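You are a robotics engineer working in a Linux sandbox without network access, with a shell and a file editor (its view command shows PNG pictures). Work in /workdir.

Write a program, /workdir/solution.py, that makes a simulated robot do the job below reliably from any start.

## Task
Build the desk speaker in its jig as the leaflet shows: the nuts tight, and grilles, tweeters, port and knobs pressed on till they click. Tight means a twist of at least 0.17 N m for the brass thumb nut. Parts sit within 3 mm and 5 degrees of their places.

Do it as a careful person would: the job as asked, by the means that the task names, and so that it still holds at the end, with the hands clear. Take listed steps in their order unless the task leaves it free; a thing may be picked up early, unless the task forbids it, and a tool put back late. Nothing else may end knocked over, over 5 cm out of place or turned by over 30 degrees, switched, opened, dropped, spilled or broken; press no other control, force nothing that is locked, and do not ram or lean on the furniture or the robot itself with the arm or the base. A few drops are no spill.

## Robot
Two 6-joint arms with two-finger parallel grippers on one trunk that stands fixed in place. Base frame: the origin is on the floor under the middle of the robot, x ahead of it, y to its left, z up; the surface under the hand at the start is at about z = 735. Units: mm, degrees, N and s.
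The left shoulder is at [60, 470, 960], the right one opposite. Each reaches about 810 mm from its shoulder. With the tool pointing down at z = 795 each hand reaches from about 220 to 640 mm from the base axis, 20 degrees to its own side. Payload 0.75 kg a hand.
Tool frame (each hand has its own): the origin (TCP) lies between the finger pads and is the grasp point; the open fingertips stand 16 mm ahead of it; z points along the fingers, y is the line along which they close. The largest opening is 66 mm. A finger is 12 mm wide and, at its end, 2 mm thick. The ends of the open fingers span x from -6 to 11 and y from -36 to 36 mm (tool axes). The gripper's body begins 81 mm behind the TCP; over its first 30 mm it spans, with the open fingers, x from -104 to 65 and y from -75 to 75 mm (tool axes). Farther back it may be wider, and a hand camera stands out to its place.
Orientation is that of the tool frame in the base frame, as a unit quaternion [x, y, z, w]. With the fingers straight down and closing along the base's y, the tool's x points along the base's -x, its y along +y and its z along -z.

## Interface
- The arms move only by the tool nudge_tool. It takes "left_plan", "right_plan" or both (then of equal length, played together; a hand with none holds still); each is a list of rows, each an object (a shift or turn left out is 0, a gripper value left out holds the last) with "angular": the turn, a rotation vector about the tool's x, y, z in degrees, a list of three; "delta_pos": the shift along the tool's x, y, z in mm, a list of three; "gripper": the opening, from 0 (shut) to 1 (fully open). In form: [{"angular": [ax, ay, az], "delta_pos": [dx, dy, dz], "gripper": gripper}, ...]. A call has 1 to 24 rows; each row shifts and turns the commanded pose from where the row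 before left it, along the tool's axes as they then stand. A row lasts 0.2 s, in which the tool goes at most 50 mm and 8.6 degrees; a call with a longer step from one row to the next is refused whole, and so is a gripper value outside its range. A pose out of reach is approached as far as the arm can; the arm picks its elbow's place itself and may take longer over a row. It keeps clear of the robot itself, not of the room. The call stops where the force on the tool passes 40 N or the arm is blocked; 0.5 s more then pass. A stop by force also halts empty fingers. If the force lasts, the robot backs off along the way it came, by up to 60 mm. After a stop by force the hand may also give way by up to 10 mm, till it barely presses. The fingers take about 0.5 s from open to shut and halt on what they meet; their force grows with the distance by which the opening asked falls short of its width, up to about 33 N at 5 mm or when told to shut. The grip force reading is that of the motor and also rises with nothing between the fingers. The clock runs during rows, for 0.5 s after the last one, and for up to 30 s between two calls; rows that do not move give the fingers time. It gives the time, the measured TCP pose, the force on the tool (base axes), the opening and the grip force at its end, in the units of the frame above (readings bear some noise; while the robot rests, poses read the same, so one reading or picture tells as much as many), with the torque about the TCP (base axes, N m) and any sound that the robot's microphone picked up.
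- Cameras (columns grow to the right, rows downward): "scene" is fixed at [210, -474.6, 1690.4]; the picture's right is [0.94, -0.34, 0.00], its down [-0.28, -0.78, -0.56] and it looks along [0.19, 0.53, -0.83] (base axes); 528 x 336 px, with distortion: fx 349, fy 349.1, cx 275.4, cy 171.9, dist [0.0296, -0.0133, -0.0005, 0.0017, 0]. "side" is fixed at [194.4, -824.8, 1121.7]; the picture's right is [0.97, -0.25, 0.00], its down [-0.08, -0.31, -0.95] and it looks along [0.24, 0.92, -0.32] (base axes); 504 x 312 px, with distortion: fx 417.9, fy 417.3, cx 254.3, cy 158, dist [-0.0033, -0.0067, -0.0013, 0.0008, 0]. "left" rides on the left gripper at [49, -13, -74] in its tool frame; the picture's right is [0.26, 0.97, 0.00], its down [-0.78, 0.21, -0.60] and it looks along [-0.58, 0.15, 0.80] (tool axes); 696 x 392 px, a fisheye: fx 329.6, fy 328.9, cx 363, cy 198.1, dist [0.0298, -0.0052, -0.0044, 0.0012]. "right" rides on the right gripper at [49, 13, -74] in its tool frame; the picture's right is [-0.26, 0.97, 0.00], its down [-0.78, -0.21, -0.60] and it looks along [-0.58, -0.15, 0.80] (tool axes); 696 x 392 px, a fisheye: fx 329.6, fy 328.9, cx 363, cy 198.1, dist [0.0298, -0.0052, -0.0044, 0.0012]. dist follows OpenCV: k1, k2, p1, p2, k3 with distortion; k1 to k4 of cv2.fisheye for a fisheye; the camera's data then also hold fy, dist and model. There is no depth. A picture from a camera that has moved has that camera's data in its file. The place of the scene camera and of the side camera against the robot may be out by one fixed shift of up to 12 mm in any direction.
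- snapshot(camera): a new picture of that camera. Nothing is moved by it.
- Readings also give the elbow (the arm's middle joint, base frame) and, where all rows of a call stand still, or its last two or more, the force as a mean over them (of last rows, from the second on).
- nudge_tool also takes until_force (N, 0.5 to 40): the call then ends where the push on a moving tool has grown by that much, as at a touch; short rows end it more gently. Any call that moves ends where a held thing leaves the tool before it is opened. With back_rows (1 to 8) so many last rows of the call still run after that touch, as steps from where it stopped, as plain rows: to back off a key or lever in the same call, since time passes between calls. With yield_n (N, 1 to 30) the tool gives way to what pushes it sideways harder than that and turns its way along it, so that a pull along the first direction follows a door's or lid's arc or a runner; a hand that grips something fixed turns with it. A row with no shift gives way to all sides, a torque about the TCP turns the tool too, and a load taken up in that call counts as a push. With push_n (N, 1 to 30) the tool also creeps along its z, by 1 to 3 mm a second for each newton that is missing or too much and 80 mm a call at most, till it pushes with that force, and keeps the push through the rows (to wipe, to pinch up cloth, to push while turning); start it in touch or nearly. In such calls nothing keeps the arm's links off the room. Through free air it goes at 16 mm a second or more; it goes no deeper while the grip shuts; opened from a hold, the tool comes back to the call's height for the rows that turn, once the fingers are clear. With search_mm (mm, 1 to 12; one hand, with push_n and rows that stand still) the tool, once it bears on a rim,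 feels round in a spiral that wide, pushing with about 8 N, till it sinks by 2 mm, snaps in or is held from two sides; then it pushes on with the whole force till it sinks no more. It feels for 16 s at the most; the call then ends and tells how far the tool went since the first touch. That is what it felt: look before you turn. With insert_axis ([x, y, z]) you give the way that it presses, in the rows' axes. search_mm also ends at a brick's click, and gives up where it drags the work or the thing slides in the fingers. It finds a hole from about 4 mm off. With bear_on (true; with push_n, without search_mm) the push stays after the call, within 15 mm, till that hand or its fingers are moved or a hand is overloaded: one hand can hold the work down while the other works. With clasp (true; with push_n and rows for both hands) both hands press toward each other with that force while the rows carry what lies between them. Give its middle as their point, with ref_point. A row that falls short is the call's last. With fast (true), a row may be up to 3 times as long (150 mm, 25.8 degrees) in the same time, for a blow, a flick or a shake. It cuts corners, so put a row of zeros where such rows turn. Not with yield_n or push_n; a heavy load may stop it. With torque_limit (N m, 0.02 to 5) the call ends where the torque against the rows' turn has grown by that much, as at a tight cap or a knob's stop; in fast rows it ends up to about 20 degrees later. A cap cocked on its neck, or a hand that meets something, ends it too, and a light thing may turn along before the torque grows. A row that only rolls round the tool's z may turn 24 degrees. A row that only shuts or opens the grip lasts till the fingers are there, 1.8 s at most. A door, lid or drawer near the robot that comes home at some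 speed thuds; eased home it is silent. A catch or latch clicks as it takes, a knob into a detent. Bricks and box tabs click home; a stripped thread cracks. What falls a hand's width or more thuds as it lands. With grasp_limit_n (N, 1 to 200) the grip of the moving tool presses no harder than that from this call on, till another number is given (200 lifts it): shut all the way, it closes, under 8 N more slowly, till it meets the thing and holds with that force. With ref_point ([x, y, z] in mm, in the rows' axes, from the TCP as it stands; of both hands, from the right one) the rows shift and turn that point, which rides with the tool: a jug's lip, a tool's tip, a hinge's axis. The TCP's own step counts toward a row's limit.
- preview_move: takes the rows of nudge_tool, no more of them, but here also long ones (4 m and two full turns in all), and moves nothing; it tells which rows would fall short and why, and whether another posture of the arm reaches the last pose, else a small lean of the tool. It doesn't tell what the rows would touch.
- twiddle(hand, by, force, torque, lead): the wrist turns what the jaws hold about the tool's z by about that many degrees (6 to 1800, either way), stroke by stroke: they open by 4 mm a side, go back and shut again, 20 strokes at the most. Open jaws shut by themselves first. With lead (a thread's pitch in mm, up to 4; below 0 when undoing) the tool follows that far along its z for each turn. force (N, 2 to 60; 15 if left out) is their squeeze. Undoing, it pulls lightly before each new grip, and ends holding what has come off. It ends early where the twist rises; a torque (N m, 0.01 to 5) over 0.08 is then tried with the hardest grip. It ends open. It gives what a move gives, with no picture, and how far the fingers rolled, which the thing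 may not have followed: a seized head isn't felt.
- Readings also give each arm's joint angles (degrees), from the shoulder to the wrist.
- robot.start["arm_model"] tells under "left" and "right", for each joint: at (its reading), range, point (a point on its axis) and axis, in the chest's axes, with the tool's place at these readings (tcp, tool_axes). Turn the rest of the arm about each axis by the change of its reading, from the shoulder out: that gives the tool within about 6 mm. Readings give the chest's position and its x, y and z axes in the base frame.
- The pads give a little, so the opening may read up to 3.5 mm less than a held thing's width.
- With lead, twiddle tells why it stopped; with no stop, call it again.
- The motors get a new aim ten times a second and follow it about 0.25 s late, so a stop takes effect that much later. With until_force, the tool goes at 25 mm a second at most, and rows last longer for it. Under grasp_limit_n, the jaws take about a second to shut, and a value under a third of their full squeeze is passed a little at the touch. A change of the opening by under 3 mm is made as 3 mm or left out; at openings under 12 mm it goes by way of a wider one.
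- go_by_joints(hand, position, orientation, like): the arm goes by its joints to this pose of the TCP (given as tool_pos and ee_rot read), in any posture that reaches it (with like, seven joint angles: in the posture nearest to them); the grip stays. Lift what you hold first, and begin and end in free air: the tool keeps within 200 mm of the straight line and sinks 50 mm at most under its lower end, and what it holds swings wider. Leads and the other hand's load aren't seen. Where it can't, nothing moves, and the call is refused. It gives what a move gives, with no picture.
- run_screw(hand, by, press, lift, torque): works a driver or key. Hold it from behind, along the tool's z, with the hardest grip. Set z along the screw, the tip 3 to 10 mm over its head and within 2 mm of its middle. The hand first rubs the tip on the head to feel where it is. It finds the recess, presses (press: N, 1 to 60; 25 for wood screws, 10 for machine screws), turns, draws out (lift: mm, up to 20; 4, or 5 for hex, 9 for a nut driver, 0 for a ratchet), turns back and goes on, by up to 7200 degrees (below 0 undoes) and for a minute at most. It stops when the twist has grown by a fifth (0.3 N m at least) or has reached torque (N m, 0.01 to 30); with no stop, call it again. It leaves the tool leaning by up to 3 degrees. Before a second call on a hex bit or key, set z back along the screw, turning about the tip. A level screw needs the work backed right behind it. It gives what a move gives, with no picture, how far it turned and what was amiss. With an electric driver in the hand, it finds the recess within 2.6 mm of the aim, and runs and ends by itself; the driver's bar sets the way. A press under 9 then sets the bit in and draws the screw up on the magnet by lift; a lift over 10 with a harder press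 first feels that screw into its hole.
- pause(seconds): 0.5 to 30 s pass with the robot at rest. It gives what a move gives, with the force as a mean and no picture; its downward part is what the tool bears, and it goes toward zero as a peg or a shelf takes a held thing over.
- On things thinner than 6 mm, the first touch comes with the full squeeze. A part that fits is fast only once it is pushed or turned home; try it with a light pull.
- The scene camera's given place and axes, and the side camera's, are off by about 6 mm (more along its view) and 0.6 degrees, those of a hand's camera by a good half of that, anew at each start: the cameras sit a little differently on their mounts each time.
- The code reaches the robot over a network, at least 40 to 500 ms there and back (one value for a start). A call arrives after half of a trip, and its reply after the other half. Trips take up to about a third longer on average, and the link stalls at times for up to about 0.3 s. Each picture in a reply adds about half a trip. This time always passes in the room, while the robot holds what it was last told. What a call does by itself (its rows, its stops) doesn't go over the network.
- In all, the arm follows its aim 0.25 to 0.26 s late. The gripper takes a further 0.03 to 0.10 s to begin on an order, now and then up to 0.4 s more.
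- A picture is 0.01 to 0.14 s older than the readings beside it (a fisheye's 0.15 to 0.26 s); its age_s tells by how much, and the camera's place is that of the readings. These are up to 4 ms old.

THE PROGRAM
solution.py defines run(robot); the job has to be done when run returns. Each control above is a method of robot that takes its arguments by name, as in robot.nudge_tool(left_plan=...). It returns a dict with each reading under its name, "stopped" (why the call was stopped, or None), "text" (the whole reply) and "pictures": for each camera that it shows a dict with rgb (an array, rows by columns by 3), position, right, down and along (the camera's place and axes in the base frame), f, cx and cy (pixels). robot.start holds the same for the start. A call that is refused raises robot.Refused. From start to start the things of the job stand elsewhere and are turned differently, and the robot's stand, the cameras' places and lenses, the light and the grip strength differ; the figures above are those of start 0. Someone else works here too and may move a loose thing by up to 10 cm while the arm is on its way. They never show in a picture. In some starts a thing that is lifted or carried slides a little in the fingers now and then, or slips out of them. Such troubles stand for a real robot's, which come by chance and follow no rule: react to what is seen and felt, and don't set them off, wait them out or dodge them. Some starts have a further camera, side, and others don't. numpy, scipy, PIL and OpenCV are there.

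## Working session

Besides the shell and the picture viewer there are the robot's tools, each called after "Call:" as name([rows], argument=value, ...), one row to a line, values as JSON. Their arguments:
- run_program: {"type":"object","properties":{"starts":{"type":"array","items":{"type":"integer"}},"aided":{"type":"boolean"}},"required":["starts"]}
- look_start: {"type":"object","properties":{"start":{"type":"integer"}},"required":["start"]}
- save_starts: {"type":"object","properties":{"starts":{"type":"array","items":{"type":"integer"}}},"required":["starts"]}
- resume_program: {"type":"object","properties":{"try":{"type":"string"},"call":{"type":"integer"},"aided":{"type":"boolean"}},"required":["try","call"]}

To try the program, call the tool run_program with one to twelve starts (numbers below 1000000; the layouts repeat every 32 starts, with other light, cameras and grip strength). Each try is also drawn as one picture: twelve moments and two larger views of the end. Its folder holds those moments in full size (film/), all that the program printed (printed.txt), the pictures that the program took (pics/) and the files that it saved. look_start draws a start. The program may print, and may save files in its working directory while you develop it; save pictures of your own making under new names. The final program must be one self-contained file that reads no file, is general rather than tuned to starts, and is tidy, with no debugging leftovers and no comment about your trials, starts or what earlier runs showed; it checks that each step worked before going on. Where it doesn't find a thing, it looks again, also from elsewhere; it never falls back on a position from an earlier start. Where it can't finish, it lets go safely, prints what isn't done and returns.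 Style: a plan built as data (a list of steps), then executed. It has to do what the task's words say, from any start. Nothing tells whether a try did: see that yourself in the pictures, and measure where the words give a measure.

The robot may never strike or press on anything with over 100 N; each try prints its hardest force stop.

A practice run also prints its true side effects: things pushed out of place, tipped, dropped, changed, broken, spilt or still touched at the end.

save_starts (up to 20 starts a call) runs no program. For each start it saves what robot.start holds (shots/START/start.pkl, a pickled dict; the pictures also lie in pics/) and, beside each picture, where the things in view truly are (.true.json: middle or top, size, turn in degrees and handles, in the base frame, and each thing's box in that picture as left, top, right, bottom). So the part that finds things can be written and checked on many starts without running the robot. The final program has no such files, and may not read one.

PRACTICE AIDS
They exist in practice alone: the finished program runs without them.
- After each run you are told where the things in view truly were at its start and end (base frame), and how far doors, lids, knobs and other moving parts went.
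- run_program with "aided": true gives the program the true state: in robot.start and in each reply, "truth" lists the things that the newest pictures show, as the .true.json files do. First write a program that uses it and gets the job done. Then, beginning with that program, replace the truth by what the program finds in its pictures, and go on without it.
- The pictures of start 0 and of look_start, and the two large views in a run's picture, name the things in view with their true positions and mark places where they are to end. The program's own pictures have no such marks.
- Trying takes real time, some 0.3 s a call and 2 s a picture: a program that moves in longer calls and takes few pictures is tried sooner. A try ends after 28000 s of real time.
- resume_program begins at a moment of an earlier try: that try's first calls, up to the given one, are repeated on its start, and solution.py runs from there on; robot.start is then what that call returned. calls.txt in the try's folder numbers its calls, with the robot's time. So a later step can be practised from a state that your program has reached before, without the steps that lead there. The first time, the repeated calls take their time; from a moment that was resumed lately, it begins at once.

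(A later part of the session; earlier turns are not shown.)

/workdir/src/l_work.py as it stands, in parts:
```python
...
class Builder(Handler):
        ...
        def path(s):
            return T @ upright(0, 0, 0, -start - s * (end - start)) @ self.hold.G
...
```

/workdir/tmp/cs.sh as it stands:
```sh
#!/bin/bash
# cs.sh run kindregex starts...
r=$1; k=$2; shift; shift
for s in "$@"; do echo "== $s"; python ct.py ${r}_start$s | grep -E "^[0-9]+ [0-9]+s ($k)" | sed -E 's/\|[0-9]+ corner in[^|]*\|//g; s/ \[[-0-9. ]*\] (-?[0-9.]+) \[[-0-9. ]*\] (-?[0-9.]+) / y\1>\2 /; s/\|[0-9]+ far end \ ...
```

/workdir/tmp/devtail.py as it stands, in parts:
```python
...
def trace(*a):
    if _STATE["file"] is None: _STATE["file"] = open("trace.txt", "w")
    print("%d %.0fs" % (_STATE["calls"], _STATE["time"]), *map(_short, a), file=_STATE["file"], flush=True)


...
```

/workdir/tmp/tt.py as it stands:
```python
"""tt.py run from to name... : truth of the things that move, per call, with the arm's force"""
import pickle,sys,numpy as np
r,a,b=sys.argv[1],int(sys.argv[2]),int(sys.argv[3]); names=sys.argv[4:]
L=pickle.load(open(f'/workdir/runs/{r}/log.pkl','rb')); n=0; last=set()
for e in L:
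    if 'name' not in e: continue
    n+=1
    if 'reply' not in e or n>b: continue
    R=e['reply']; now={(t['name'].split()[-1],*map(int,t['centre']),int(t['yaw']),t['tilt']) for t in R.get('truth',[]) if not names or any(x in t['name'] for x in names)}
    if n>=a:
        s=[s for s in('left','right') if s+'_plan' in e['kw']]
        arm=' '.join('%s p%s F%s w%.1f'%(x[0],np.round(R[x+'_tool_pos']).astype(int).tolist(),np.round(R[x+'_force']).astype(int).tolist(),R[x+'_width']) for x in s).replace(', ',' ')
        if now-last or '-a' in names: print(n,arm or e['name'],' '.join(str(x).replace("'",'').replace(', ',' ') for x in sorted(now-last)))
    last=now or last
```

```bash
cd /workdir/tmp; W=900 ./cs.sh 016 pad 11 13 20 31 6 29 | sed -E 's/ f[-0-9]+\/[-0-9]+//g'
```

```text
== 11
134 281s pad 9.2 bed_down left 24 0 y94.1>-0.2 sight(q0.86 5.4 -4.9 3.1 -0.3) shut41.6 L se(0.3 -0.4 0.2) seat(q0.97 -2.5 0.1 -0.2 -0.1 0 1.4) seat(q0.97 -2.5 0 -0.2 0 0 1.4) seat(q0.97 -2.4 0.1 -0.2 -0.1 0 1.3) seat(q0.97 -2.4 0.3 -0.2 0 0 1.4) seat(q0.97 -2.4 0.6 -0.2 0 0 1.0)
189 377s pad 1.7 bed_down left 0 0 y-5.0>0.5 sight(q0.90 1.5 -1.2 0.5 -0.6) shut40.0 L se(-0.2 0.1 -0.2) seat(q0.62 1.0 -0.3 0.7 -0.1 -0.4 0.1)
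== 13
119 262s pad 8.3 bed_down left 24 0 y-83.4>-1.3 sight(q0.81 0.6 6.6 5.3 0.1) shut39.2 held(0.74 1.8 0.5 -3.3 0.3 -1.4 0.7) L held(0.62 0.2 0.2 0.9 0 -1.2 -0.3) L se(0.7 -0.1 3.5) se(-0.4 0.8 -1.6) se(-0.1 0.8 -1.6) se(-0.1 -0.2 -1.2) seat(q0.97 -5.9 0.4 -0.4 0.1 0 1.3) seat(q0.94 -5.8 0.3 -0.4 -0.1 0.1 0.8) seat(q0.94 -5.8 0.4 -0.4 0 0 1.3) seat(q0.94 -5.8 0.3 -0.4 -0.1 0.1 0.8) seat(q0.94 -5.8 0.4 -0.4 0 0 1.0) seat(q0.97 -5.8 0.4 -0.4 0.1 0 1.4) seat(q0.97 -5.8 0.4 -0.4 0 0 1.0) seat(q0.97 -5.8 0.3 -0.4 -0.1 0.1 0.9) |204 TROUBLE pad it sits askew|
204 411s pad 45.5 bed_down left 24 0 y0.4>-1.3 sight(q0.95 1.3 -0.1 0.3 0.1) |212 LOST pad the fingers did not get hold of it| |215 look for pad [522.6 41.5 742.7] True [522.3 41.5 744.6]|
215 430s pad 47.7 bed_down left -20 0 y-179.5>178.8 sight(q0.90 1.0 -0.9 -1.4 0.2) |221 LOST pad the fingers did not get hold of it| |225 look for pad [523.4 40.7 744.6] True [522.0 41.4 744.5]|
225 455s pad 50.2 bed_down left 24 0 y0.3>-1.3 sight(q0.94 -1.3 -0.3 -0.3 0.3) |232 LOST pad the fingers did not get hold of it| |235 look for pad [520.3 41.1 744.5] True [522.3 41.8 744.7]|
235 474s pad 58.2 bed_down left -20 0 y-179.3>178.8 sight(q0.97 1.4 -1.1 -1.9 0.2) |241 LOST pad the fingers did not get hold of it| |245 look for pad [523.8 40.9 744.7] True [522.1 41.9 744.3]|
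245 498s pad 61.1 bed_down left 24 0 y0.4>-1.3 sight(q0.93 -0.9 -0.5 -0.2 0.5) |252 LOST pad the fingers did not get hold of it| |255 look for pad [520.9 41.4 744.3] True [522.1 41.8 744.7]|
255 517s pad 65.9 bed_down left -20 0 y-179.4>178.8 sight(q0.85 1.3 -0.9 -1.5 0.3) |261 LOST pad the fingers did not get hold of it| |265 look for pad [523.5 41.0 744.7] True [522.1 41.7 744.5]|
265 541s pad 68.6 bed_down left 24 0 y0.4>-1.3 sight(q0.95 -1.4 -0.6 -0.4 0.2) |272 LOST pad the fingers did not get hold of it| |275 look for pad [520.3 41.0 744.5] True [522.1 41.7 744.7]|
275 560s pad 73.5 bed_down left -20 0 y-179.3>178.8 sight(q0.95 1.3 -0.9 -1.8 0.1) |281 LOST pad the fingers did not get hold of it| |285 look for pad [523.4 41.0 744.7] True [522.0 41.7 744.6]| |285 FAILED pad the pad could not be fitted|
285 585s pad 2.0 bed_down left 0 0 y-23.1>-0.4 sight(q0.85 0.6 2.9 3.7 -0.3) shut42.2 L se(-0.2 -0.8 0.3) se(0.8 0.9 0.1) se(-1.5 -0.7 -0.0) se(-0.3 -0.2 -0.1) seat(q0.62 -1.1 -0.1 0.4 -0.1 -0.2 0.3)
== 20
120 289s pad 9.6 set_down left 0 0 y-1.6>-90.0 sight(q0.94 -0.9 2.0 2.2 0) shut40.2 held(0.84 0.5 0.1 -1.4 0.1 -2.0 0.3)
134 325s pad 4.5 bed_down right 16 0 y89.9>-0.0 sight(q0.67 1.1 -7.6 -0.2 0.4) shut40.2 L L se(-0.4 -1.0 -1.2) se(1.6 1.7 3.0) se(-0.3 -1.0 0.4) se(-0.4 -1.2 -0.8) seat(q0.87 -1.3 -2.2 -0.4 -0.1 0.7 -1.7) seat(q0.90 -1.4 -1.5 -0.2 -0.1 0.9 -2.2) shut41.6 se(-0.3 0.4 -0.0) se(-0.5 0.3 -0.0) se(-0.1 -0.3 -0.1) seat(q0.74 0 0.9 1.3 -0.1 -0.1 -0.3)
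184 422s pad 2.3 bed_down left 0 0 y-77.9>0.5 sight(q0.83 1.8 4.5 1.8 -0.2) shut40.7 L se(-0.1 -0.0 0.4) seat(q0.64 0.1 -0.3 0.5 -0.1 -0.3 0)
== 31
142 325s pad 3.8 bed_down left 8 0 y5.7>0.1 sight(q0.93 -1.1 -1.1 -0.1 -0.4) shut38.2 L L se(0.7 0.0 2.4) se(-1.6 0.4 -0.9) se(-0.9 0.1 -1.3) se(-0.8 0.2 -1.7) seat(q0.69 -1.4 -0.1 -0.1 0.1 0.6 0.4)
171 384s pad 1.9 bed_down left 0 0 y-41.9>0.3 sight(q0.88 1.8 0.8 -0.5 -0.3) shut41.8 held(0.71 -0.7 0.1 5.5 0.2 -0.3 0.3) L L se(-1.1 1.0 1.0) se(-0.2 0.7 0.2) se(0.0 -0.6 -0.2) se(0.5 -0.8 0.2) seat(q0.64 1.1 -0.5 0.2 -0.1 -0.3 0.3)
== 6
401 768s pad 9.8 set_down left 0 0 y3.8>-90.0 sight(q0.97 1.9 -2.9 -0.9 0.1) shut40.0
415 800s pad 4.4 bed_down right 8 0 y89.8>0.3 sight(q0.87 0.8 2.5 0.1 0.8) shut38.7 L se(0.8 0.5 1.1) se(0.4 0.3 3.3) seat(q0.86 -2.7 -1.7 -0.3 0 -0.5 -0.2) shut42.2 se(-0.4 -0.6 -1.1) se(0.0 -0.2 -1.4) seat(q0.77 1.2 -0.8 0.3 0 -0.2 -0.4)
453 868s pad 2.0 bed_down left 0 0 y56.4>0.6 sight(q0.82 2.9 -2.8 -0.6 -0.2) shut42.2 L L se(0.6 -0.4 -0.1) se(-1.4 1.8 0.4) se(1.2 -0.8 -0.7) se(-0.3 -0.3 0.2) seat(q0.52 0.8 0.7 0.3 0 -0.2 0.2)
== 29
122 279s pad 7.4 set_down left 0 0 y-15.7>-90.0 sight(q0.85 -0.7 0.6 1.5 0) shut42.2
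136 313s pad 2.4 bed_down right 0 0 y90.0>0.3 sight(q0.58 -0.1 8.7 1.8 0.3) shut42.5 held(0.55 4.8 -1.8 3.3 0.2 -0.7 -0.1) L held(0.73 5.3 1.6 -4.1 -0.2 -0.8 -0.2) L L se(0.4 0.7 1.6) se(0.0 0.2 0.9) seat(q0.77 -1.5 -1.0 0.9 -0.1 -0.1 -0.2) shut42.8 se(1.6 0.7 3.7) se(0.2 -0.1 1.6) seat(q0.79 1.5 -0.3 0.9 0 -0.3 0.1)
174 385s pad 1.7 bed_down left 0 0 y-10.0>0.3 sight(q0.86 -1.6 1.4 1.1 -0.3) shut39.6 L se(-0.6 1.5 -1.7) se(2.2 -1.3 1.9) se(0.0 -0.3 0.6) seat(q0.70 -0.3 -0.6 0.2 -0.1 -0.3 0.2)
```

```bash
cd /workdir/tmp; awk '$1>=134 && $1<=172' ../runs/016_start11/trace.txt | cut -c1-170; python3 tt.py 016_start11 134 189 pad divider | cut -c1-200 | tail -22
```

```text
134 281s host 0.72 560 [0.03 -0.13 1.81 -0.27 0.27 0.03]
134 281s seated divider 0.64 117 0.58 [-0.48 -0.05 0.60 -0.47 -0.23 0.07]
134 281s LEG pad 9.20 bed_down left 24 0 [538.5 533.7 735.0] 94.14 [476.7 -1.25 743.1] -0.29
136 289s sight pad 0.95 70 0.86 [5.40 -4.89 3.11 -0.86 0.04 -0.32]
138 294s down [0.07 0.94 1.66]
139 295s shut 41.60 2.40 [-0.00 1.07 1.98]
144 306s held pad 0.66 48 [0.30 -0.15 1.35 0.00 -0.96 0.28] 0.73 [0.18 0.41 2.57 0.28 -2.12 0.55]
144 306s host 0.73 270 [0.57 -1.81 0.77 0.12 0.05 0.37]
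144 306s line up [1.80 -1.73 0.74 -0.19 0.79 0.64]
145 308s feed 49.74 [-0.26 0.41 49.2 0.09 -0.08 -0.20]
146 310s feed 44.66 [0.32 -0.25 39.3 -0.16 0.30 0.15]
147 312s feed 25.34 [-0.53 0.84 21.8 0.26 0.31 0.17]
148 313s feed 8.00 [-0.37 0.35 5.41 0.21 0.34 0.13]
149 315s feed 0.91 [0.63 -3.09 7.49 -0.34 -0.12 -0.09]
150 316s lean [-4.39 0.65 1.58 0.18 0.94 0.15]
151 318s feed -2.00 [0.12 -0.68 0.36 -0.38 0.16 0.14]
152 319s settle [0.35 -0.48 0.20 -0.33 -0.00 0.20]
157 326s host 0.71 362 [0.13 -1.19 1.70 -0.27 0.13 0.24]
157 326s seated pad 1.00 31 0.97 [-2.47 0.05 -0.19 -0.07 0.02 1.44]
160 333s down [-4.40 -0.63 -6.00]
165 339s host 0.70 360 [0.29 -1.22 1.54 -0.23 0.11 0.23]
165 339s seated pad 1.00 29 0.97 [-2.46 0.02 -0.18 -0.02 0.02 1.39]
168 345s down [-3.08 0.81 -5.47]
139 l p[546 529 767] F[-1 -1 3] w41.6 (pad 548 531 749 -177 0)
140 l p[547 528 793] F[3 -1 -4] w37.6 (pad 549 531 774 -177 0)
141 l p[546 528 879] F[1 0 -5] w36.4 (pad 548 531 860 -177 0)
142 l p[475 -9 884] F[-7 11 0] w36.4 (pad 480 -5 862 90 4)
143 l p[474 -8 845] F[1 -3 2] w36.4 (pad 479 -4 823 90 5)
145 l p[476 -9 840] F[-8 12 0] w36.4 (pad 481 -6 818 91 4)
146 l p[477 -10 830] F[1 -3 0] w36.4 (pad 481 -6 808 91 4)
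147 l p[476 -9 813] F[-8 12 2] w36.4 (pad 481 -5 791 91 5)
148 l p[476 -9 796] F[-4 4 2] w36.4 (pad 481 -6 775 91 5)
149 l p[477 -12 798] F[9 -11 -2] w36.4 (pad 482 -9 777 91 4)
150 l p[472 -9 792] F[10 -16 -4] w36.4 (pad 477 -5 771 91 5)
151 l p[472 -9 791] F[10 -15 -4] w36.4 (pad 477 -6 769 91 4)
153 l p[473 -10 849] F[8 -11 -3] w50.4 (divider 480 121 774 0 0) (pad 478 -6 758 91 0)
168 l p[474 -7 791] F[-8 12 10] w48.8 (pad 478 -5 758 92 0)
169 l p[475 -9 814] F[9 -12 -2] w49.6 (pad 478 -5 758 91 0)
185 l p[475 -7 810] F[2 -4 -5] w49.6 (divider 480 37 774 0 0)
```

```bash
cd /workdir/tmp; awk '$1>=119 && $1<=165' ../runs/016_start13/trace.txt | cut -c1-170; python3 tt.py 016_start13 125 165 pad divider | cut -c1-200 | tail -22
```

```text
119 262s host 0.69 571 [0.19 0.67 0.94 0.13 0.08 0.15]
119 262s seated divider 0.64 117 0.59 [0.01 -0.26 0.43 -0.32 -0.16 0.14]
119 262s LEG pad 8.35 bed_down left 24 0 [628.6 497.6 735.0] -83.44 [526.7 41.2 743.1] -1.30
121 269s sight pad 0.85 80 0.81 [0.63 6.56 5.34 0.53 -0.04 0.12]
123 274s down [0.73 -0.22 0.12]
124 276s shut 39.20 3.60 [0.66 1.47 1.29]
129 286s held pad 0.48 35 [-1.74 1.21 -0.61 0.00 0.04 -0.00] 0.74 [1.76 0.48 -3.28 0.28 -1.39 0.72]
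129 286s host 0.69 238 [1.59 0.69 1.07 0.20 0.14 0.44]
129 286s line up [3.52 0.14 -4.33 0.03 1.06 1.41]
131 289s held pad 0.43 53 [0.91 0.01 -1.73 0.34 1.02 0.68] 0.62 [0.21 0.19 0.86 0.02 -1.18 -0.29]
131 289s host 0.65 217 [1.20 0.04 -0.22 0.51 -0.11 0.39]
131 289s line up [-0.14 -1.04 0.16 0.46 0.71 -0.13]
132 292s feed 50.33 [-0.02 0.40 49.9 0.08 -0.00 0.06]
133 293s feed 45.44 [-1.03 0.95 41.9 0.40 0.54 0.05]
134 295s feed 27.88 [2.37 -2.76 38.2 -0.56 -0.41 -0.15]
135 296s lean [-5.10 0.46 32.5 0.12 1.41 0.36]
136 298s feed 18.54 [0.51 -0.86 18.8 -0.06 0.01 -0.13]
137 300s feed 8.00 [-1.32 1.87 3.12 0.51 0.48 0.06]
138 302s feed -1.38 [0.41 0.51 -2.51 0.04 0.06 0.18]
139 303s feed -2.00 [0.71 0.16 -2.34 -0.11 -0.15 -0.04]
140 305s settle [0.77 -0.18 3.55 -0.22 -0.17 0.21]
141 306s settle [-0.46 0.87 -1.69 -0.23 0.06 0.24]
142 308s settle [-0.15 0.88 -1.62 0.19 0.04 0.02]
143 310s settle [-0.17 -0.25 -1.21 -0.04 0.06 0.02]
148 318s host 0.71 359 [1.89 -0.69 -0.16 0.28 -0.04 0.34]
148 318s seated pad 1.00 37 0.97 [-5.89 0.43 -0.42 0.05 0.02 1.33]
151 324s down [-5.05 0.01 -7.70]
156 331s host 0.68 346 [2.01 -0.56 -0.08 0.33 -0.03 0.39]
156 331s seated pad 0.97 39 0.94 [-5.75 0.26 -0.42 -0.06 0.05 0.83]
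159 338s down [-5.03 -0.18 -7.28]
164 344s host 0.68 342 [2.00 -0.71 0.02 0.30 -0.02 0.34]
164 344s seated pad 0.97 38 0.94 [-5.80 0.41 -0.42 0.04 0.03 1.29]
125 l p[629 500 787] F[1 -1 -4] w35.9 (pad 632 502 773 -173 0)
126 l p[628 502 878] F[1 0 -4] w35.9 (pad 630 503 863 -173 0)
127 l p[524 37 886] F[-9 12 -1] w35.9 (pad 525 43 866 -90 4)
128 l p[526 38 851] F[1 0 2] w35.9 (pad 526 44 830 -90 4)
130 l p[530 39 846] F[-8 8 0] w35.9 (pad 530 45 826 -89 4)
132 l p[530 38 841] F[-10 11 1] w35.9 (pad 529 44 821 -89 5)
133 l p[529 39 833] F[-6 6 2] w35.9 (pad 529 44 813 -89 6)
134 l p[532 36 829] F[8 -10 -1] w35.9 (pad 532 41 809 -89 4)
135 l p[526 39 824] F[1 -1 -3] w35.9 (pad 525 44 803 -89 6)
136 l p[525 37 810] F[12 -16 -3] w35.9 (pad 525 43 790 -89 5)
137 l p[524 40 794] F[-10 12 2] w35.9 (pad 523 46 774 -89 6)
138 l p[525 38 789] F[-6 8 3] w35.9 (pad 525 44 768 -89 5)
139 l p[525 38 789] F[8 -7 -3] w35.9 (pad 525 44 769 -89 5)
140 l p[525 38 795] F[12 -15 -3] w35.9 (pad 525 44 774 -89 5)
141 l p[524 39 789] F[-5 7 3] w35.9 (pad 524 45 769 -89 5)
143 l p[524 38 790] F[-1 0 2] w35.9 (pad 524 44 770 -89 5)
144 l p[525 38 852] F[2 -1 -4] w50.0 (divider 530 171 774 0 0) (divider 531 87 774 0 0) (pad 524 45 758 -89 0)
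```

```bash
cd /workdir/tmp; for s in 11 13 20 31 6 8 29 30 14 15 22 28; do echo "== $s"; python3 - <<EOF
import pickle,numpy as np
L=pickle.load(open('/workdir/runs/016_start$s/log.pkl','rb')); n=0; last={}
C=pickle.load(open('lay.pkl','rb'))[$s][1][:2,3]
for e in L:
    if 'name' not in e: continue
    n+=1
    for t in e.get('reply',{}).get('truth',[]):
        if 'pad' in t['name'] and t['centre'][2]<762 and abs(t['centre'][1]-C[1])<130 and abs(t['centre'][0]-C[0])<60:
            k=int(np.sign(t['centre'][1]-C[1])); v=(int(t['centre'][0]-C[0]),t['centre'][1]-C[1]-k*84.5,int(t['centre'][2]),int((t['yaw'])%180-90),t['tilt'])
            if last.get(k)!=v: print(' ',n,k,v,end=';'); last[k]=v
print()
EOF
done 2>&1 | sed 's/np.float64//g' | cut -c1-700
```

```text
== 11
  153 -1 (-2, (-1.5), 758, 1, 0);  168 -1 (-2, (-0.5), 758, 2, 0);  169 -1 (-2, (-0.5), 758, 1, 0);  212 1 (1, (-1.5), 758, 1, 0);  233 -1 (-4, (1.5), 758, 1, 0);  233 1 (0, (0.5), 758, 1, 0);  254 -1 (-4, (1.5), 758, 2, 0);  254 1 (-1, (1.5), 758, 1, 0);  257 -1 (-3, (0.5), 758, 1, 0);  257 1 (0, (0.5), 758, 1, 0);  258 -1 (-4, (1.5), 758, 2, 0);  258 1 (-1, (1.5), 758, 2, 0);  259 1 (-1, (1.5), 759, 1, 0);  260 1 (-1, (1.5), 758, 1, 0);  263 -1 (-4, (2.5), 758, 2, 0);  270 -1 (-4, (1.5), 758, 1, 0);  273 -1 (-4, (1.5), 758, 2, 0);  326 -1 (-4, (1.5), 758, 1, 0);  326 1 (-1, (0.5), 758, 1, 0);  329 -1 (-3, (1.5), 758, 2, 0);  329 1 (-1, (1.5), 758, 2, 0);  331 -1 (-3, (1.5), 759, 2, 0);  33
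== 13
  144 -1 (-6, (-0.5), 758, 1, 0);  308 1 (0, (-0.5), 758, 1, 0);  330 1 (-1, (0.5), 758, 0, 0);  330 -1 (-8, (0.5), 758, 1, 0);  354 -1 (-7, (0.5), 758, 1, 0);  355 -1 (-7, (1.5), 758, 1, 0);  356 1 (-2, (0.5), 759, 0, 0);  356 -1 (-8, (1.5), 758, 1, 0);  357 1 (-2, (0.5), 758, 0, 0);  360 1 (-1, (1.5), 758, 0, 0);  360 -1 (-7, (1.5), 758, 1, 0);  363 1 (-1, (0.5), 758, 0, 0);  379 1 (-2, (0.5), 758, 1, 0);  384 1 (-2, (1.5), 758, 1, 0);  415 1 (-1, (0.5), 758, 1, 0);  416 1 (-2, (0.5), 758, 1, 0);  421 1 (-2, (1.5), 758, 1, 0);  425 -1 (-8, (1.5), 758, 1, 0);  446 1 (-4, (0.5), 758, 1, 0);  449 1 (-3, (0.5), 758, 1, 0);  449 -1 (-7, (1.5), 758, 1, 0);  450 1 (-4, (0.5), 758, 1, 0);  450 -1 
== 20
  161 -1 (-3, (-2.5), 758, -1, 0);  167 -1 (-3, (-1.5), 758, -1, 0);  175 -1 (-2, (-1.5), 758, -3, 0);  180 -1 (1, (-0.5), 758, 0, 0);  207 1 (0, (-1.5), 758, 0, 0);  231 1 (1, (-1.5), 758, 0, 0);  231 -1 (2, (-0.5), 758, 0, 0);  257 1 (0, (-0.5), 759, 0, 0);  257 -1 (1, (0.5), 758, 0, 0);  258 1 (0, (-0.5), 758, 0, 0);  258 -1 (1, (1.5), 758, 0, 0);  261 1 (1, (-0.5), 758, 0, 0);  261 -1 (2, (0.5), 758, 0, 0);  267 1 (1, (0.5), 758, 0, 0);  267 -1 (2, (1.5), 758, 0, 0);  270 -1 (3, (1.5), 758, 0, 0);  306 -1 (2, (1.5), 758, 0, 0);  311 -1 (3, (1.5), 758, 0, 0);  317 -1 (2, (1.5), 758, 0, 0);  324 1 (1, (-0.5), 758, 0, 0);  324 -1 (3, (0.5), 758, 0, 0);  364 1 (2, (-0.5), 758, 0, 0);  366 1 
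== 31
  167 -1 (-2, (-0.5), 758, 0, 0);  199 1 (1, (-0.5), 758, 0, 0);  232 1 (1, (-1.5), 758, 1, 0);  235 1 (1, (-0.5), 758, 0, 0);  235 -1 (-3, (-0.5), 758, 0, 0);  236 1 (2, (-1.5), 758, 1, 0);  236 -1 (-1, (-1.5), 758, 0, 0);  237 1 (1, (-0.5), 758, 1, 0);  237 -1 (-2, (-0.5), 758, 1, 0);  238 -1 (-1, (-0.5), 758, 1, 0);  239 -1 (-2, (-0.5), 758, 1, 0);  240 -1 (-1, (-0.5), 758, 1, 0);  262 1 (2, (-1.5), 758, 0, 0);  262 -1 (-2, (-1.5), 758, 0, 0);  265 1 (3, (-1.5), 758, 0, 0);  265 -1 (-1, (-1.5), 758, 0, 0);  267 1 (1, (-1.5), 759, 0, 0);  267 -1 (-2, (-1.5), 758, 1, 0);  268 1 (1, (-0.5), 758, 0, 0);  268 -1 (-2, (-0.5), 758, 1, 0);  271 1 (2, (-0.5), 758, 0, 0);  271 -1 (-2, (-0.5), 758, 
== 6
  438 -1 (-3, (-2.5), 758, 0, 0);  444 -1 (-3, (-1.5), 758, -1, 0);  445 -1 (-2, (-1.5), 758, -1, 0);  449 -1 (1, (-1.5), 758, 0, 0);  479 1 (1, (-0.5), 758, 1, 0);  510 1 (0, (0.5), 758, 1, 0);  511 1 (1, (-0.5), 758, 1, 0);  511 -1 (2, (-1.5), 758, 0, 0);  541 1 (2, (-0.5), 758, 1, 0);  541 -1 (2, (-1.5), 758, -1, 0);  543 1 (0, (-0.5), 759, 1, 0);  543 -1 (2, (-1.5), 758, 0, 0);  544 1 (1, (-0.5), 758, 1, 0);  547 1 (0, (0.5), 758, 1, 0);  547 -1 (1, (-0.5), 758, 0, 0);  554 -1 (2, (-0.5), 758, 0, 0);  557 -1 (1, (-0.5), 758, 0, 0);  559 1 (-1, (1.5), 758, 1, 0);  562 1 (0, (0.5), 758, 1, 0);  562 -1 (2, (-0.5), 758, 0, 0);  567 1 (0, (1.5), 758, 1, 0);  569 1 (1, (1.5), 758, 1, 0);  569 
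== 8
  227 -1 (1, (-0.5), 758, 0, 0);  250 1 (0, (-0.5), 758, 0, 0);  276 -1 (2, (-0.5), 758, 0, 0);  294 1 (1, (-0.5), 758, 0, 0);  297 -1 (2, (-1.5), 758, 0, 0);  299 -1 (1, (-0.5), 758, 0, 0);  299 1 (0, (0.5), 759, 1, 0);  301 1 (0, (0.5), 758, 1, 0);  303 1 (0, (0.5), 758, 0, 0);  313 1 (0, (0.5), 758, 1, 0);  315 1 (0, (0.5), 758, 0, 0);  319 1 (0, (0.5), 758, 1, 0);  326 1 (0, (0.5), 758, 0, 0);  327 1 (0, (0.5), 758, 1, 0);  336 1 (-1, (0.5), 758, 1, 0);  341 -1 (1, (0.5), 758, 0, 0);  341 1 (0, (1.5), 758, 0, 0);  349 -1 (1, (0.5), 758, -1, 0);  350 1 (1, (1.5), 758, 0, 0);  369 1 (-1, (1.5), 758, 0, 0);  370 -1 (1, (0.5), 760, -1, 1);  372 -1 (2, (0.5), 760, 0, 2);  377 -1 (2, (1.5), 76
== 29
  163 -1 (-1, (-0.5), 758, 0, 0);  169 -1 (0, (1.5), 761, 0, 4);  172 -1 (2, (-0.5), 758, 0, 0);  197 1 (0, (-0.5), 758, 0, 0);  258 1 (0, (-1.5), 758, 0, 0);  261 1 (1, (-1.5), 758, 0, 0);  261 -1 (3, (-1.5), 758, 0, 0);  263 1 (-1, (-0.5), 759, 1, 0);  263 -1 (2, (-0.5), 758, 0, 0);  264 1 (0, (-0.5), 758, 0, 0);  272 1 (-1, (-0.5), 758, 0, 0);  272 -1 (2, (0.5), 758, 0, 0);  278 1 (-1, (0.5), 758, 0, 0);  281 1 (0, (-0.5), 758, 0, 0);  281 -1 (2, (-0.5), 758, 0, 0);  283 -1 (2, (0.5), 758, 0, 0);  286 1 (-1, (-0.5), 758, 1, 0);  286 -1 (2, (-0.5), 758, 0, 0);  291 1 (0, (-0.5), 758, 0, 0);  297 1 (-1, (0.5), 758, 0, 0);  297 -1 (2, (0.5), 758, 0, 0);  299 1 (0, (-0.5), 758, 0, 0);  305 1 
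== 30
  179 -1 (1, (0.5), 758, 1, 0);  206 1 (0, (-0.5), 758, 1, 0);  226 1 (-1, (-0.5), 758, 1, 0);  227 1 (0, (-0.5), 758, 1, 0);  251 1 (4, (-1.5), 758, -1, 0);  251 -1 (2, (-0.5), 758, 0, 0);  256 1 (3, (-1.5), 760, 0, 1);  256 -1 (2, (-0.5), 759, 0, 1);  257 1 (3, (-1.5), 758, 0, 0);  257 -1 (2, (0.5), 758, 0, 0);  262 1 (3, (-0.5), 758, 0, 0);  262 -1 (1, (0.5), 758, 0, 0);  265 1 (3, (-1.5), 758, 0, 0);  265 -1 (2, (0.5), 758, 0, 0);  267 1 (2, (-0.5), 758, 0, 0);  267 -1 (1, (0.5), 758, 0, 0);  270 1 (3, (-0.5), 758, 0, 0);  270 -1 (2, (0.5), 758, 0, 0);  288 1 (2, (-0.5), 758, 0, 0);  288 -1 (1, (1.5), 758, 0, 0);  291 1 (3, (-0.5), 758, 0, 0);  291 -1 (2, (0.5), 758, 0, 0);  299 1 (3, (-
== 14
  178 -1 (-2, (0.5), 758, 1, 0);  206 1 (-1, (0.5), 758, 0, 0);  253 1 (0, (0.5), 758, 0, 0);  253 -1 (-1, (-0.5), 758, 0, 0);  254 1 (-1, (0.5), 759, 0, 0);  254 -1 (-2, (0.5), 758, 1, 0);  255 1 (-1, (1.5), 758, 0, 0);  263 -1 (-1, (0.5), 758, 1, 0);  265 -1 (-2, (0.5), 758, 1, 0);  273 -1 (-1, (0.5), 758, 1, 0);  281 -1 (-2, (0.5), 758, 1, 0);  284 -1 (-1, (0.5), 758, 1, 0);  286 -1 (-2, (0.5), 758, 1, 0);  290 1 (0, (0.5), 758, 0, 0);  290 -1 (-1, (0.5), 758, 0, 0);  314 1 (-3, (0.5), 758, 1, 0);  317 1 (-2, (0.5), 758, 1, 0);  318 1 (-3, (0.5), 758, 1, 0);  319 -1 (-1, (0.5), 759, 0, 1);  320 -1 (-2, (0.5), 761, 1, 2);  321 1 (-3, (-0.5), 758, 1, 0);  321 -1 (-1, (0.5), 758, 0, 0);  326
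== 15
  226 -1 (2, (0.5), 758, 0, 0);  233 -1 (2, (1.5), 758, 0, 0);  234 -1 (2, (17.5), 756, 0, 0);  235 -1 (1, (9.5), 758, -1, 0);  240 -1 (3, (11.5), 758, -1, 0);  302 -1 (2, (9.5), 758, -1, 0);  303 -1 (4, (10.5), 757, -1, 0);  304 -1 (3, (10.5), 758, -1, 0);  315 -1 (4, (10.5), 758, -1, 0);  328 -1 (5, (10.5), 757, -1, 0);  329 -1 (5, (10.5), 758, -1, 0);  341 -1 (6, (10.5), 757, -1, 0);  342 -1 (6, (10.5), 758, -1, 0);  353 -1 (7, (10.5), 757, -1, 2);  354 -1 (6, (15.5), 756, 0, 0);  355 -1 (6, (15.5), 758, 0, 0);  368 -1 (5, (17.5), 758, 0, 0);  391 -1 (-20, (-3.5), 758, -2, 0);  394 -1 (-20, (-3.5), 758, -3, 0);  406 -1 (-18, (-5.5), 758, -8, 0);  407 -1 (-17, (-5.5), 757, -9, 0);  408 -1 
== 22
  166 -1 (1, (0.5), 758, 0, 0);  193 1 (1, (-0.5), 758, 0, 0);  214 1 (1, (-0.5), 758, 1, 0);  214 -1 (1, (0.5), 758, 1, 0);  236 1 (1, (-1.5), 758, 1, 0);  236 -1 (1, (-0.5), 758, 1, 0);  237 -1 (1, (-0.5), 758, 0, 0);  239 1 (1, (-0.5), 758, 0, 0);  241 1 (0, (-0.5), 759, 1, 0);  241 -1 (1, (0.5), 759, 1, 0);  242 1 (0, (-0.5), 758, 1, 0);  242 -1 (1, (0.5), 758, 1, 0);  245 1 (1, (-0.5), 758, 1, 0);  251 1 (0, (-0.5), 758, 1, 0);  254 1 (1, (0.5), 758, 1, 0);  259 1 (1, (0.5), 758, 0, 0);  259 -1 (1, (1.5), 758, 0, 0);  266 1 (1, (0.5), 758, 1, 0);  269 1 (1, (0.5), 758, 0, 0);  305 1 (0, (0.5), 761, 1, 1);  305 -1 (0, (1.5), 759, 1, 1);  306 1 (0, (0.5), 758, 1, 0);  306 -1 (0, (1.5), 75
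== 28
  286 -1 (1, (1.5), 758, 0, 0);  313 1 (-1, (1.5), 758, 0, 0);  332 1 (0, (0.5), 758, 0, 0);  332 -1 (2, (0.5), 758, 0, 0);  352 1 (0, (-0.5), 758, 0, 0);  353 1 (0, (0.5), 758, 0, 0);  355 1 (1, (-0.5), 758, 0, 0);  356 1 (0, (0.5), 758, 0, 0);  357 1 (-1, (0.5), 761, 0, 1);  357 -1 (1, (1.5), 759, 0, 1);  358 1 (0, (1.5), 758, 0, 0);  358 -1 (1, (1.5), 758, 0, 0);  368 1 (-1, (1.5), 758, 0, 0);  378 1 (1, (0.5), 758, 0, 0);  378 -1 (2, (0.5), 758, 0, 0);  379 1 (0, (0.5), 759, 0, 0);  379 -1 (1, (0.5), 758, 0, 0);  380 1 (-1, (0.5), 758, 0, 0);  382 1 (-1, (1.5), 758, 0, 0);  382 -1 (1, (1.5), 758, 0, 0);  383 1 (0, (1.5), 758, 0, 0);  387 1 (1, (0.5), 758, 0, 0);  387 -1 (2, (0.5), 758, 0
```

```bash
cd /workdir/tmp; cat > t40.py <<'EOF'
import pickle,numpy as np,sys,glob,os
np.set_printoptions(suppress=True,precision=1,linewidth=200)
run=sys.argv[1]; LAY=pickle.load(open('lay.pkl','rb'))
for s in sorted(int(d.split('start')[1]) for d in glob.glob(f'/workdir/runs/{run}_start*') if os.path.isdir(d)):
    L=pickle.load(open(f'/workdir/runs/{run}_start{s}/log.pkl','rb')); n=0; C=LAY[s%32][1][:2,3]; rows=[]
    for e in L:
        if 'name' not in e: continue
        n+=1; T=e.get('reply',{}).get('truth',[])
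        inside=lambda t:abs(t['centre'][1]-C[1])<135 and abs(t['centre'][0]-C[0])<65
        P=sorted([t['centre'] for t in T if 'pad' in t['name'] and t['centre'][2]<762 and inside(t)],key=lambda c:c[1])
        ref=[(np.array([0,np.sign(t['centre'][1]-C[1])*42]),t['centre'][:2]) for t in T if 'divider' in t['name'] and inside(t) and t['centre'][2]<777]
        ref+=[(np.sign(np.array(t['centre'][:2])-C)*(50,120),t['centre'][:2]) for t in T if 'nut' in t['name'] and inside(t) and t['centre'][2]<822]
        yaws=[(t['yaw']+45)%90-45 for t in T if ('divider' in t['name'] or 'baffle' in t['name']) and inside(t) and t['centre'][2]<812]
        if len(P)==2 and len(ref)>=2:
            a=np.array([r[0] for r in ref],float); b=np.array([r[1] for r in ref],float); a0,b0=a.mean(0),b.mean(0); A,B=a-a0,b-b0
            th=np.sum(A[:,0]*B[:,1]-A[:,1]*B[:,0])/(np.sum(A*A)+3000); R=np.array([[1,-th],[th,1]])
            rows.append([n,len(ref),np.degrees(th),*(b0-R@a0-C)]+[v for p,k in zip(P,(-1,1)) for v in R.T@(np.array(p[:2])-b0)+a0-(0,84.5*k)])
    if rows:
        rows=np.array(rows); print('==',s)
        for ch in np.array_split(rows,5): print('  ',ch.mean(0))
EOF
python3 t40.py 016
```

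```text
== 6
   [541.5   2.3  -0.1   0.   -0.2   1.7  -0.8   0.7   0.5]
   [667.    3.7   0.    0.1   1.    2.   -0.6   0.6   0.5]
   [792.5   4.8  -0.2  -0.   -0.2   1.7  -0.2   1.1   1. ]
   [918.    6.   -0.   -1.   -1.   -0.8  -0.5   1.    0.6]
   [1043.     6.    -0.2   -0.7   -0.5   -0.7   -0.8    0.8    0.9]
== 8
   [347.4   2.9   0.2  -0.4  -0.2   1.3  -0.4   0.8   0.4]
   [562.5   5.    0.2  -0.3  -0.5   2.1  -1.    0.7   0.6]
   [720.5   5.    0.1  -0.7  -0.9   1.9  -1.2   0.9   0.6]
   [878.5   5.    0.   -0.8  -0.8   2.   -1.5   0.8   0.5]
   [1036.5    5.     0.    -1.    -1.     2.    -1.5    1.     0.5]
== 11
   [280.    2.5   0.   -0.8   0.5  -2.7   0.7   0.3   0.3]
   [417.    4.3  -0.   -0.8  -0.2  -4.1   0.2  -0.   -0.1]
   [554.    5.6  -0.   -1.   -1.   -6.4  -0.2  -0.8  -0.1]
   [691.    6.    0.   -1.   -0.8  -7.   -0.4  -1.    0.3]
   [827.5   6.   -0.2  -0.7  -1.   -7.1  -0.5  -1.6   0.5]
== 13
   [392.5   2.6   0.1  -0.6   0.6  -6.7   0.5  -1.1   0.1]
   [562.    4.4   0.   -0.9  -0.4  -6.9   0.5  -2.8   0.4]
   [731.    5.3   0.   -1.   -0.9  -9.3   0.5  -4.    0.6]
   [900.    6.   -0.   -0.9  -0.8 -11.    2.3  -6.    2.3]
   [1069.     6.     0.1   -0.9   -0.7  -11.2    2.2   -6.     2.2]
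== 14
   [235.    2.   -0.3  -0.6   0.2  -0.9   0.3  -0.8   0.4]
   [294.2   2.9  -0.1  -0.8   0.9  -0.3  -0.4  -0.4  -0. ]
   [377.6   3.    0.   -0.9   0.2   0.6   0.4  -4.6  -1.3]
   [441.9   3.   -0.1  -0.7   0.2   0.4   0.2  -5.2  -1.8]
   [500.5   3.4   0.2  -0.2   0.1  -0.1   0.5  -5.4  -1.1]
== 20
   [279.5   2.3  -0.2   0.5   0.3   2.2   0.3  -0.   -0.7]
   [425.5   3.5   0.1  -0.    0.3   2.5   0.1   0.9  -0.7]
   [571.5   5.   -0.1  -0.8  -0.9   3.2  -0.    1.   -0.6]
   [717.5   5.   -0.   -0.3  -0.8   3.3  -0.5   0.9  -0.4]
   [863.5   5.   -0.   -0.9  -1.    3.9  -0.5   0.9   0.3]
== 22
   [213.    2.    0.2   0.7  -0.2  -0.    0.7   0.5  -0.3]
   [254.    2.2   0.1   0.9  -0.   -0.    0.8   0.1  -0.1]
   [294.5   3.    0.1   0.6   0.9   0.    0.6   0.2  -0.4]
   [334.5   3.4   0.   -0.2   1.    0.2   1.3   0.2   0.4]
   [374.5   4.    0.    0.    0.4   0.3   2.1   0.3   0.8]
== 28
   [337.    2.    0.   -0.3   0.5   1.8   0.5  -0.    0.4]
   [386.    2.7  -0.1   0.    0.9   1.5   0.1  -0.    0.1]
   [435.    3.    0.2   0.1   0.7   1.6  -0.2   0.2  -0.1]
   [484.    3.6   0.5   0.2   0.6   2.3   0.7   0.2   0.7]
   [535.    4.    0.2  -0.1   0.4  -2.8   1.   -0.4   1. ]
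== 29
   [266.    2.3   0.1   0.2   0.2   2.   -0.5  -0.2  -0.7]
   [405.    3.6   0.   -0.3   0.1   1.6  -0.2  -0.4  -0.6]
   [543.5   5.1   0.   -1.   -1.   -0.6   0.5   0.   -0.5]
   [681.5   6.   -0.3  -0.5  -0.5  -1.1   0.   -0.3  -0.3]
   [819.5   6.   -0.3  -0.4  -0.5  -1.1   0.   -0.6  -0.2]
== 30
   [281.5   2.5   0.2   0.5   0.2   0.8   0.3   1.7  -0.7]
   [433.5   3.9   0.3   0.1   0.5   1.    0.2   2.2  -0.8]
   [587.5   5.   -0.   -0.9  -0.7  -0.3  -0.8   1.3  -1.6]
   [739.    6.    0.   -1.   -1.   -1.8  -0.5   1.   -1.5]
   [890.    6.   -0.2  -0.7  -0.4  -1.4  -1.1   1.3  -1.9]
== 31
   [284.    2.5   0.1   0.4   0.5  -2.5  -0.6   1.2  -0.6]
   [456.5   4.4   0.   -0.2  -0.1  -2.9   0.    1.2   0.4]
   [628.    5.6  -0.   -1.   -1.   -2.8  -0.4   0.7   0.5]
   [798.5   6.   -0.   -1.   -1.   -3.   -0.5   0.    0.5]
   [968.5   6.    0.   -1.   -1.   -3.   -0.5   0.    0.5]
```

```bash
cd /workdir/tmp; cat > t41.py <<'EOF'
import pickle,numpy as np,sys,glob,os,cv2
run=sys.argv[1]; LAY=pickle.load(open('lay.pkl','rb')); ims=[]
for s in map(int,sys.argv[2:]):
    L=pickle.load(open(f'/workdir/runs/{run}_start{s}/log.pkl','rb')); n=0; C=LAY[s%32][1][:2,3]; rows=[]
    for e in L:
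        if 'name' not in e: continue
        n+=1; T=e.get('reply',{}).get('truth',[])
        inside=lambda t:abs(t['centre'][1]-C[1])<135 and abs(t['centre'][0]-C[0])<65
        P=sorted([t['centre'] for t in T if 'pad' in t['name'] and t['centre'][2]<766 and inside(t)],key=lambda c:c[1])
        ref=[(np.array([0,np.sign(t['centre'][1]-C[1])*42]),t['centre'][:2]) for t in T if 'divider' in t['name'] and inside(t) and t['centre'][2]<780]
        zs=[t['centre'][2]-774 for t in T if 'divider' in t['name'] and inside(t) and t['centre'][2]<784]
        ref+=[(np.sign(np.array(t['centre'][:2])-C)*(50,120),t['centre'][:2]) for t in T if 'nut' in t['name'] and inside(t) and t['centre'][2]<822]
        if len(P)==2 and len(ref)>=2:
            a=np.array([r[0] for r in ref],float); b=np.array([r[1] for r in ref],float); a0,b0=a.mean(0),b.mean(0); A,B=a-a0,b-b0
            th=np.sum(A[:,0]*B[:,1]-A[:,1]*B[:,0])/(np.sum(A*A)+3000); R=np.array([[1,-th],[th,1]])
            rows.append([n,np.mean(zs+[0][len(zs):]),(b0-R@a0-C)[0]]+[(R.T@(np.array(p[:2])-b0)+a0)[0] for p in P])
    rows=np.array(rows); im=np.full((200,1700,3),255,np.uint8); n0=rows[0,0]; X=lambda n:int((n-n0)*2)+5; Y=lambda v:int(70-v*10)
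    for v in range(-12,7,3): cv2.line(im,(0,Y(v)),(1700,Y(v)),(0,0,0) if v==0 else (220,220,220))
    for l in open(f'/workdir/runs/{run}_start{s}/trace.txt'):
        w=l.split()
        if len(w)>3 and w[2] in('LEG','pulled') and int(w[0])>=n0:
            cv2.line(im,(X(int(w[0])),0),(X(int(w[0])),200),(160,160,160) if w[2]=='LEG' else (0,200,255))
            if w[2]=='LEG': cv2.putText(im,w[3][:4]+w[0],(X(int(w[0]))+2,190),0,.4,(0,0,0))
    for k,c in ((1,(0,160,0)),(2,(150,150,150)),(3,(0,0,255)),(4,(255,0,0))): cv2.polylines(im,[np.array([(X(r[0]),Y(r[k])) for r in rows])],False,c,1)
    cv2.putText(im,str(s),(5,15),0,.6,(0,0,0),2); ims.append(im)
cv2.imwrite('a.png',np.vstack(ims))
EOF
python3 t41.py 016 11 13 14 6 29 30
```

```text
(no output)
```

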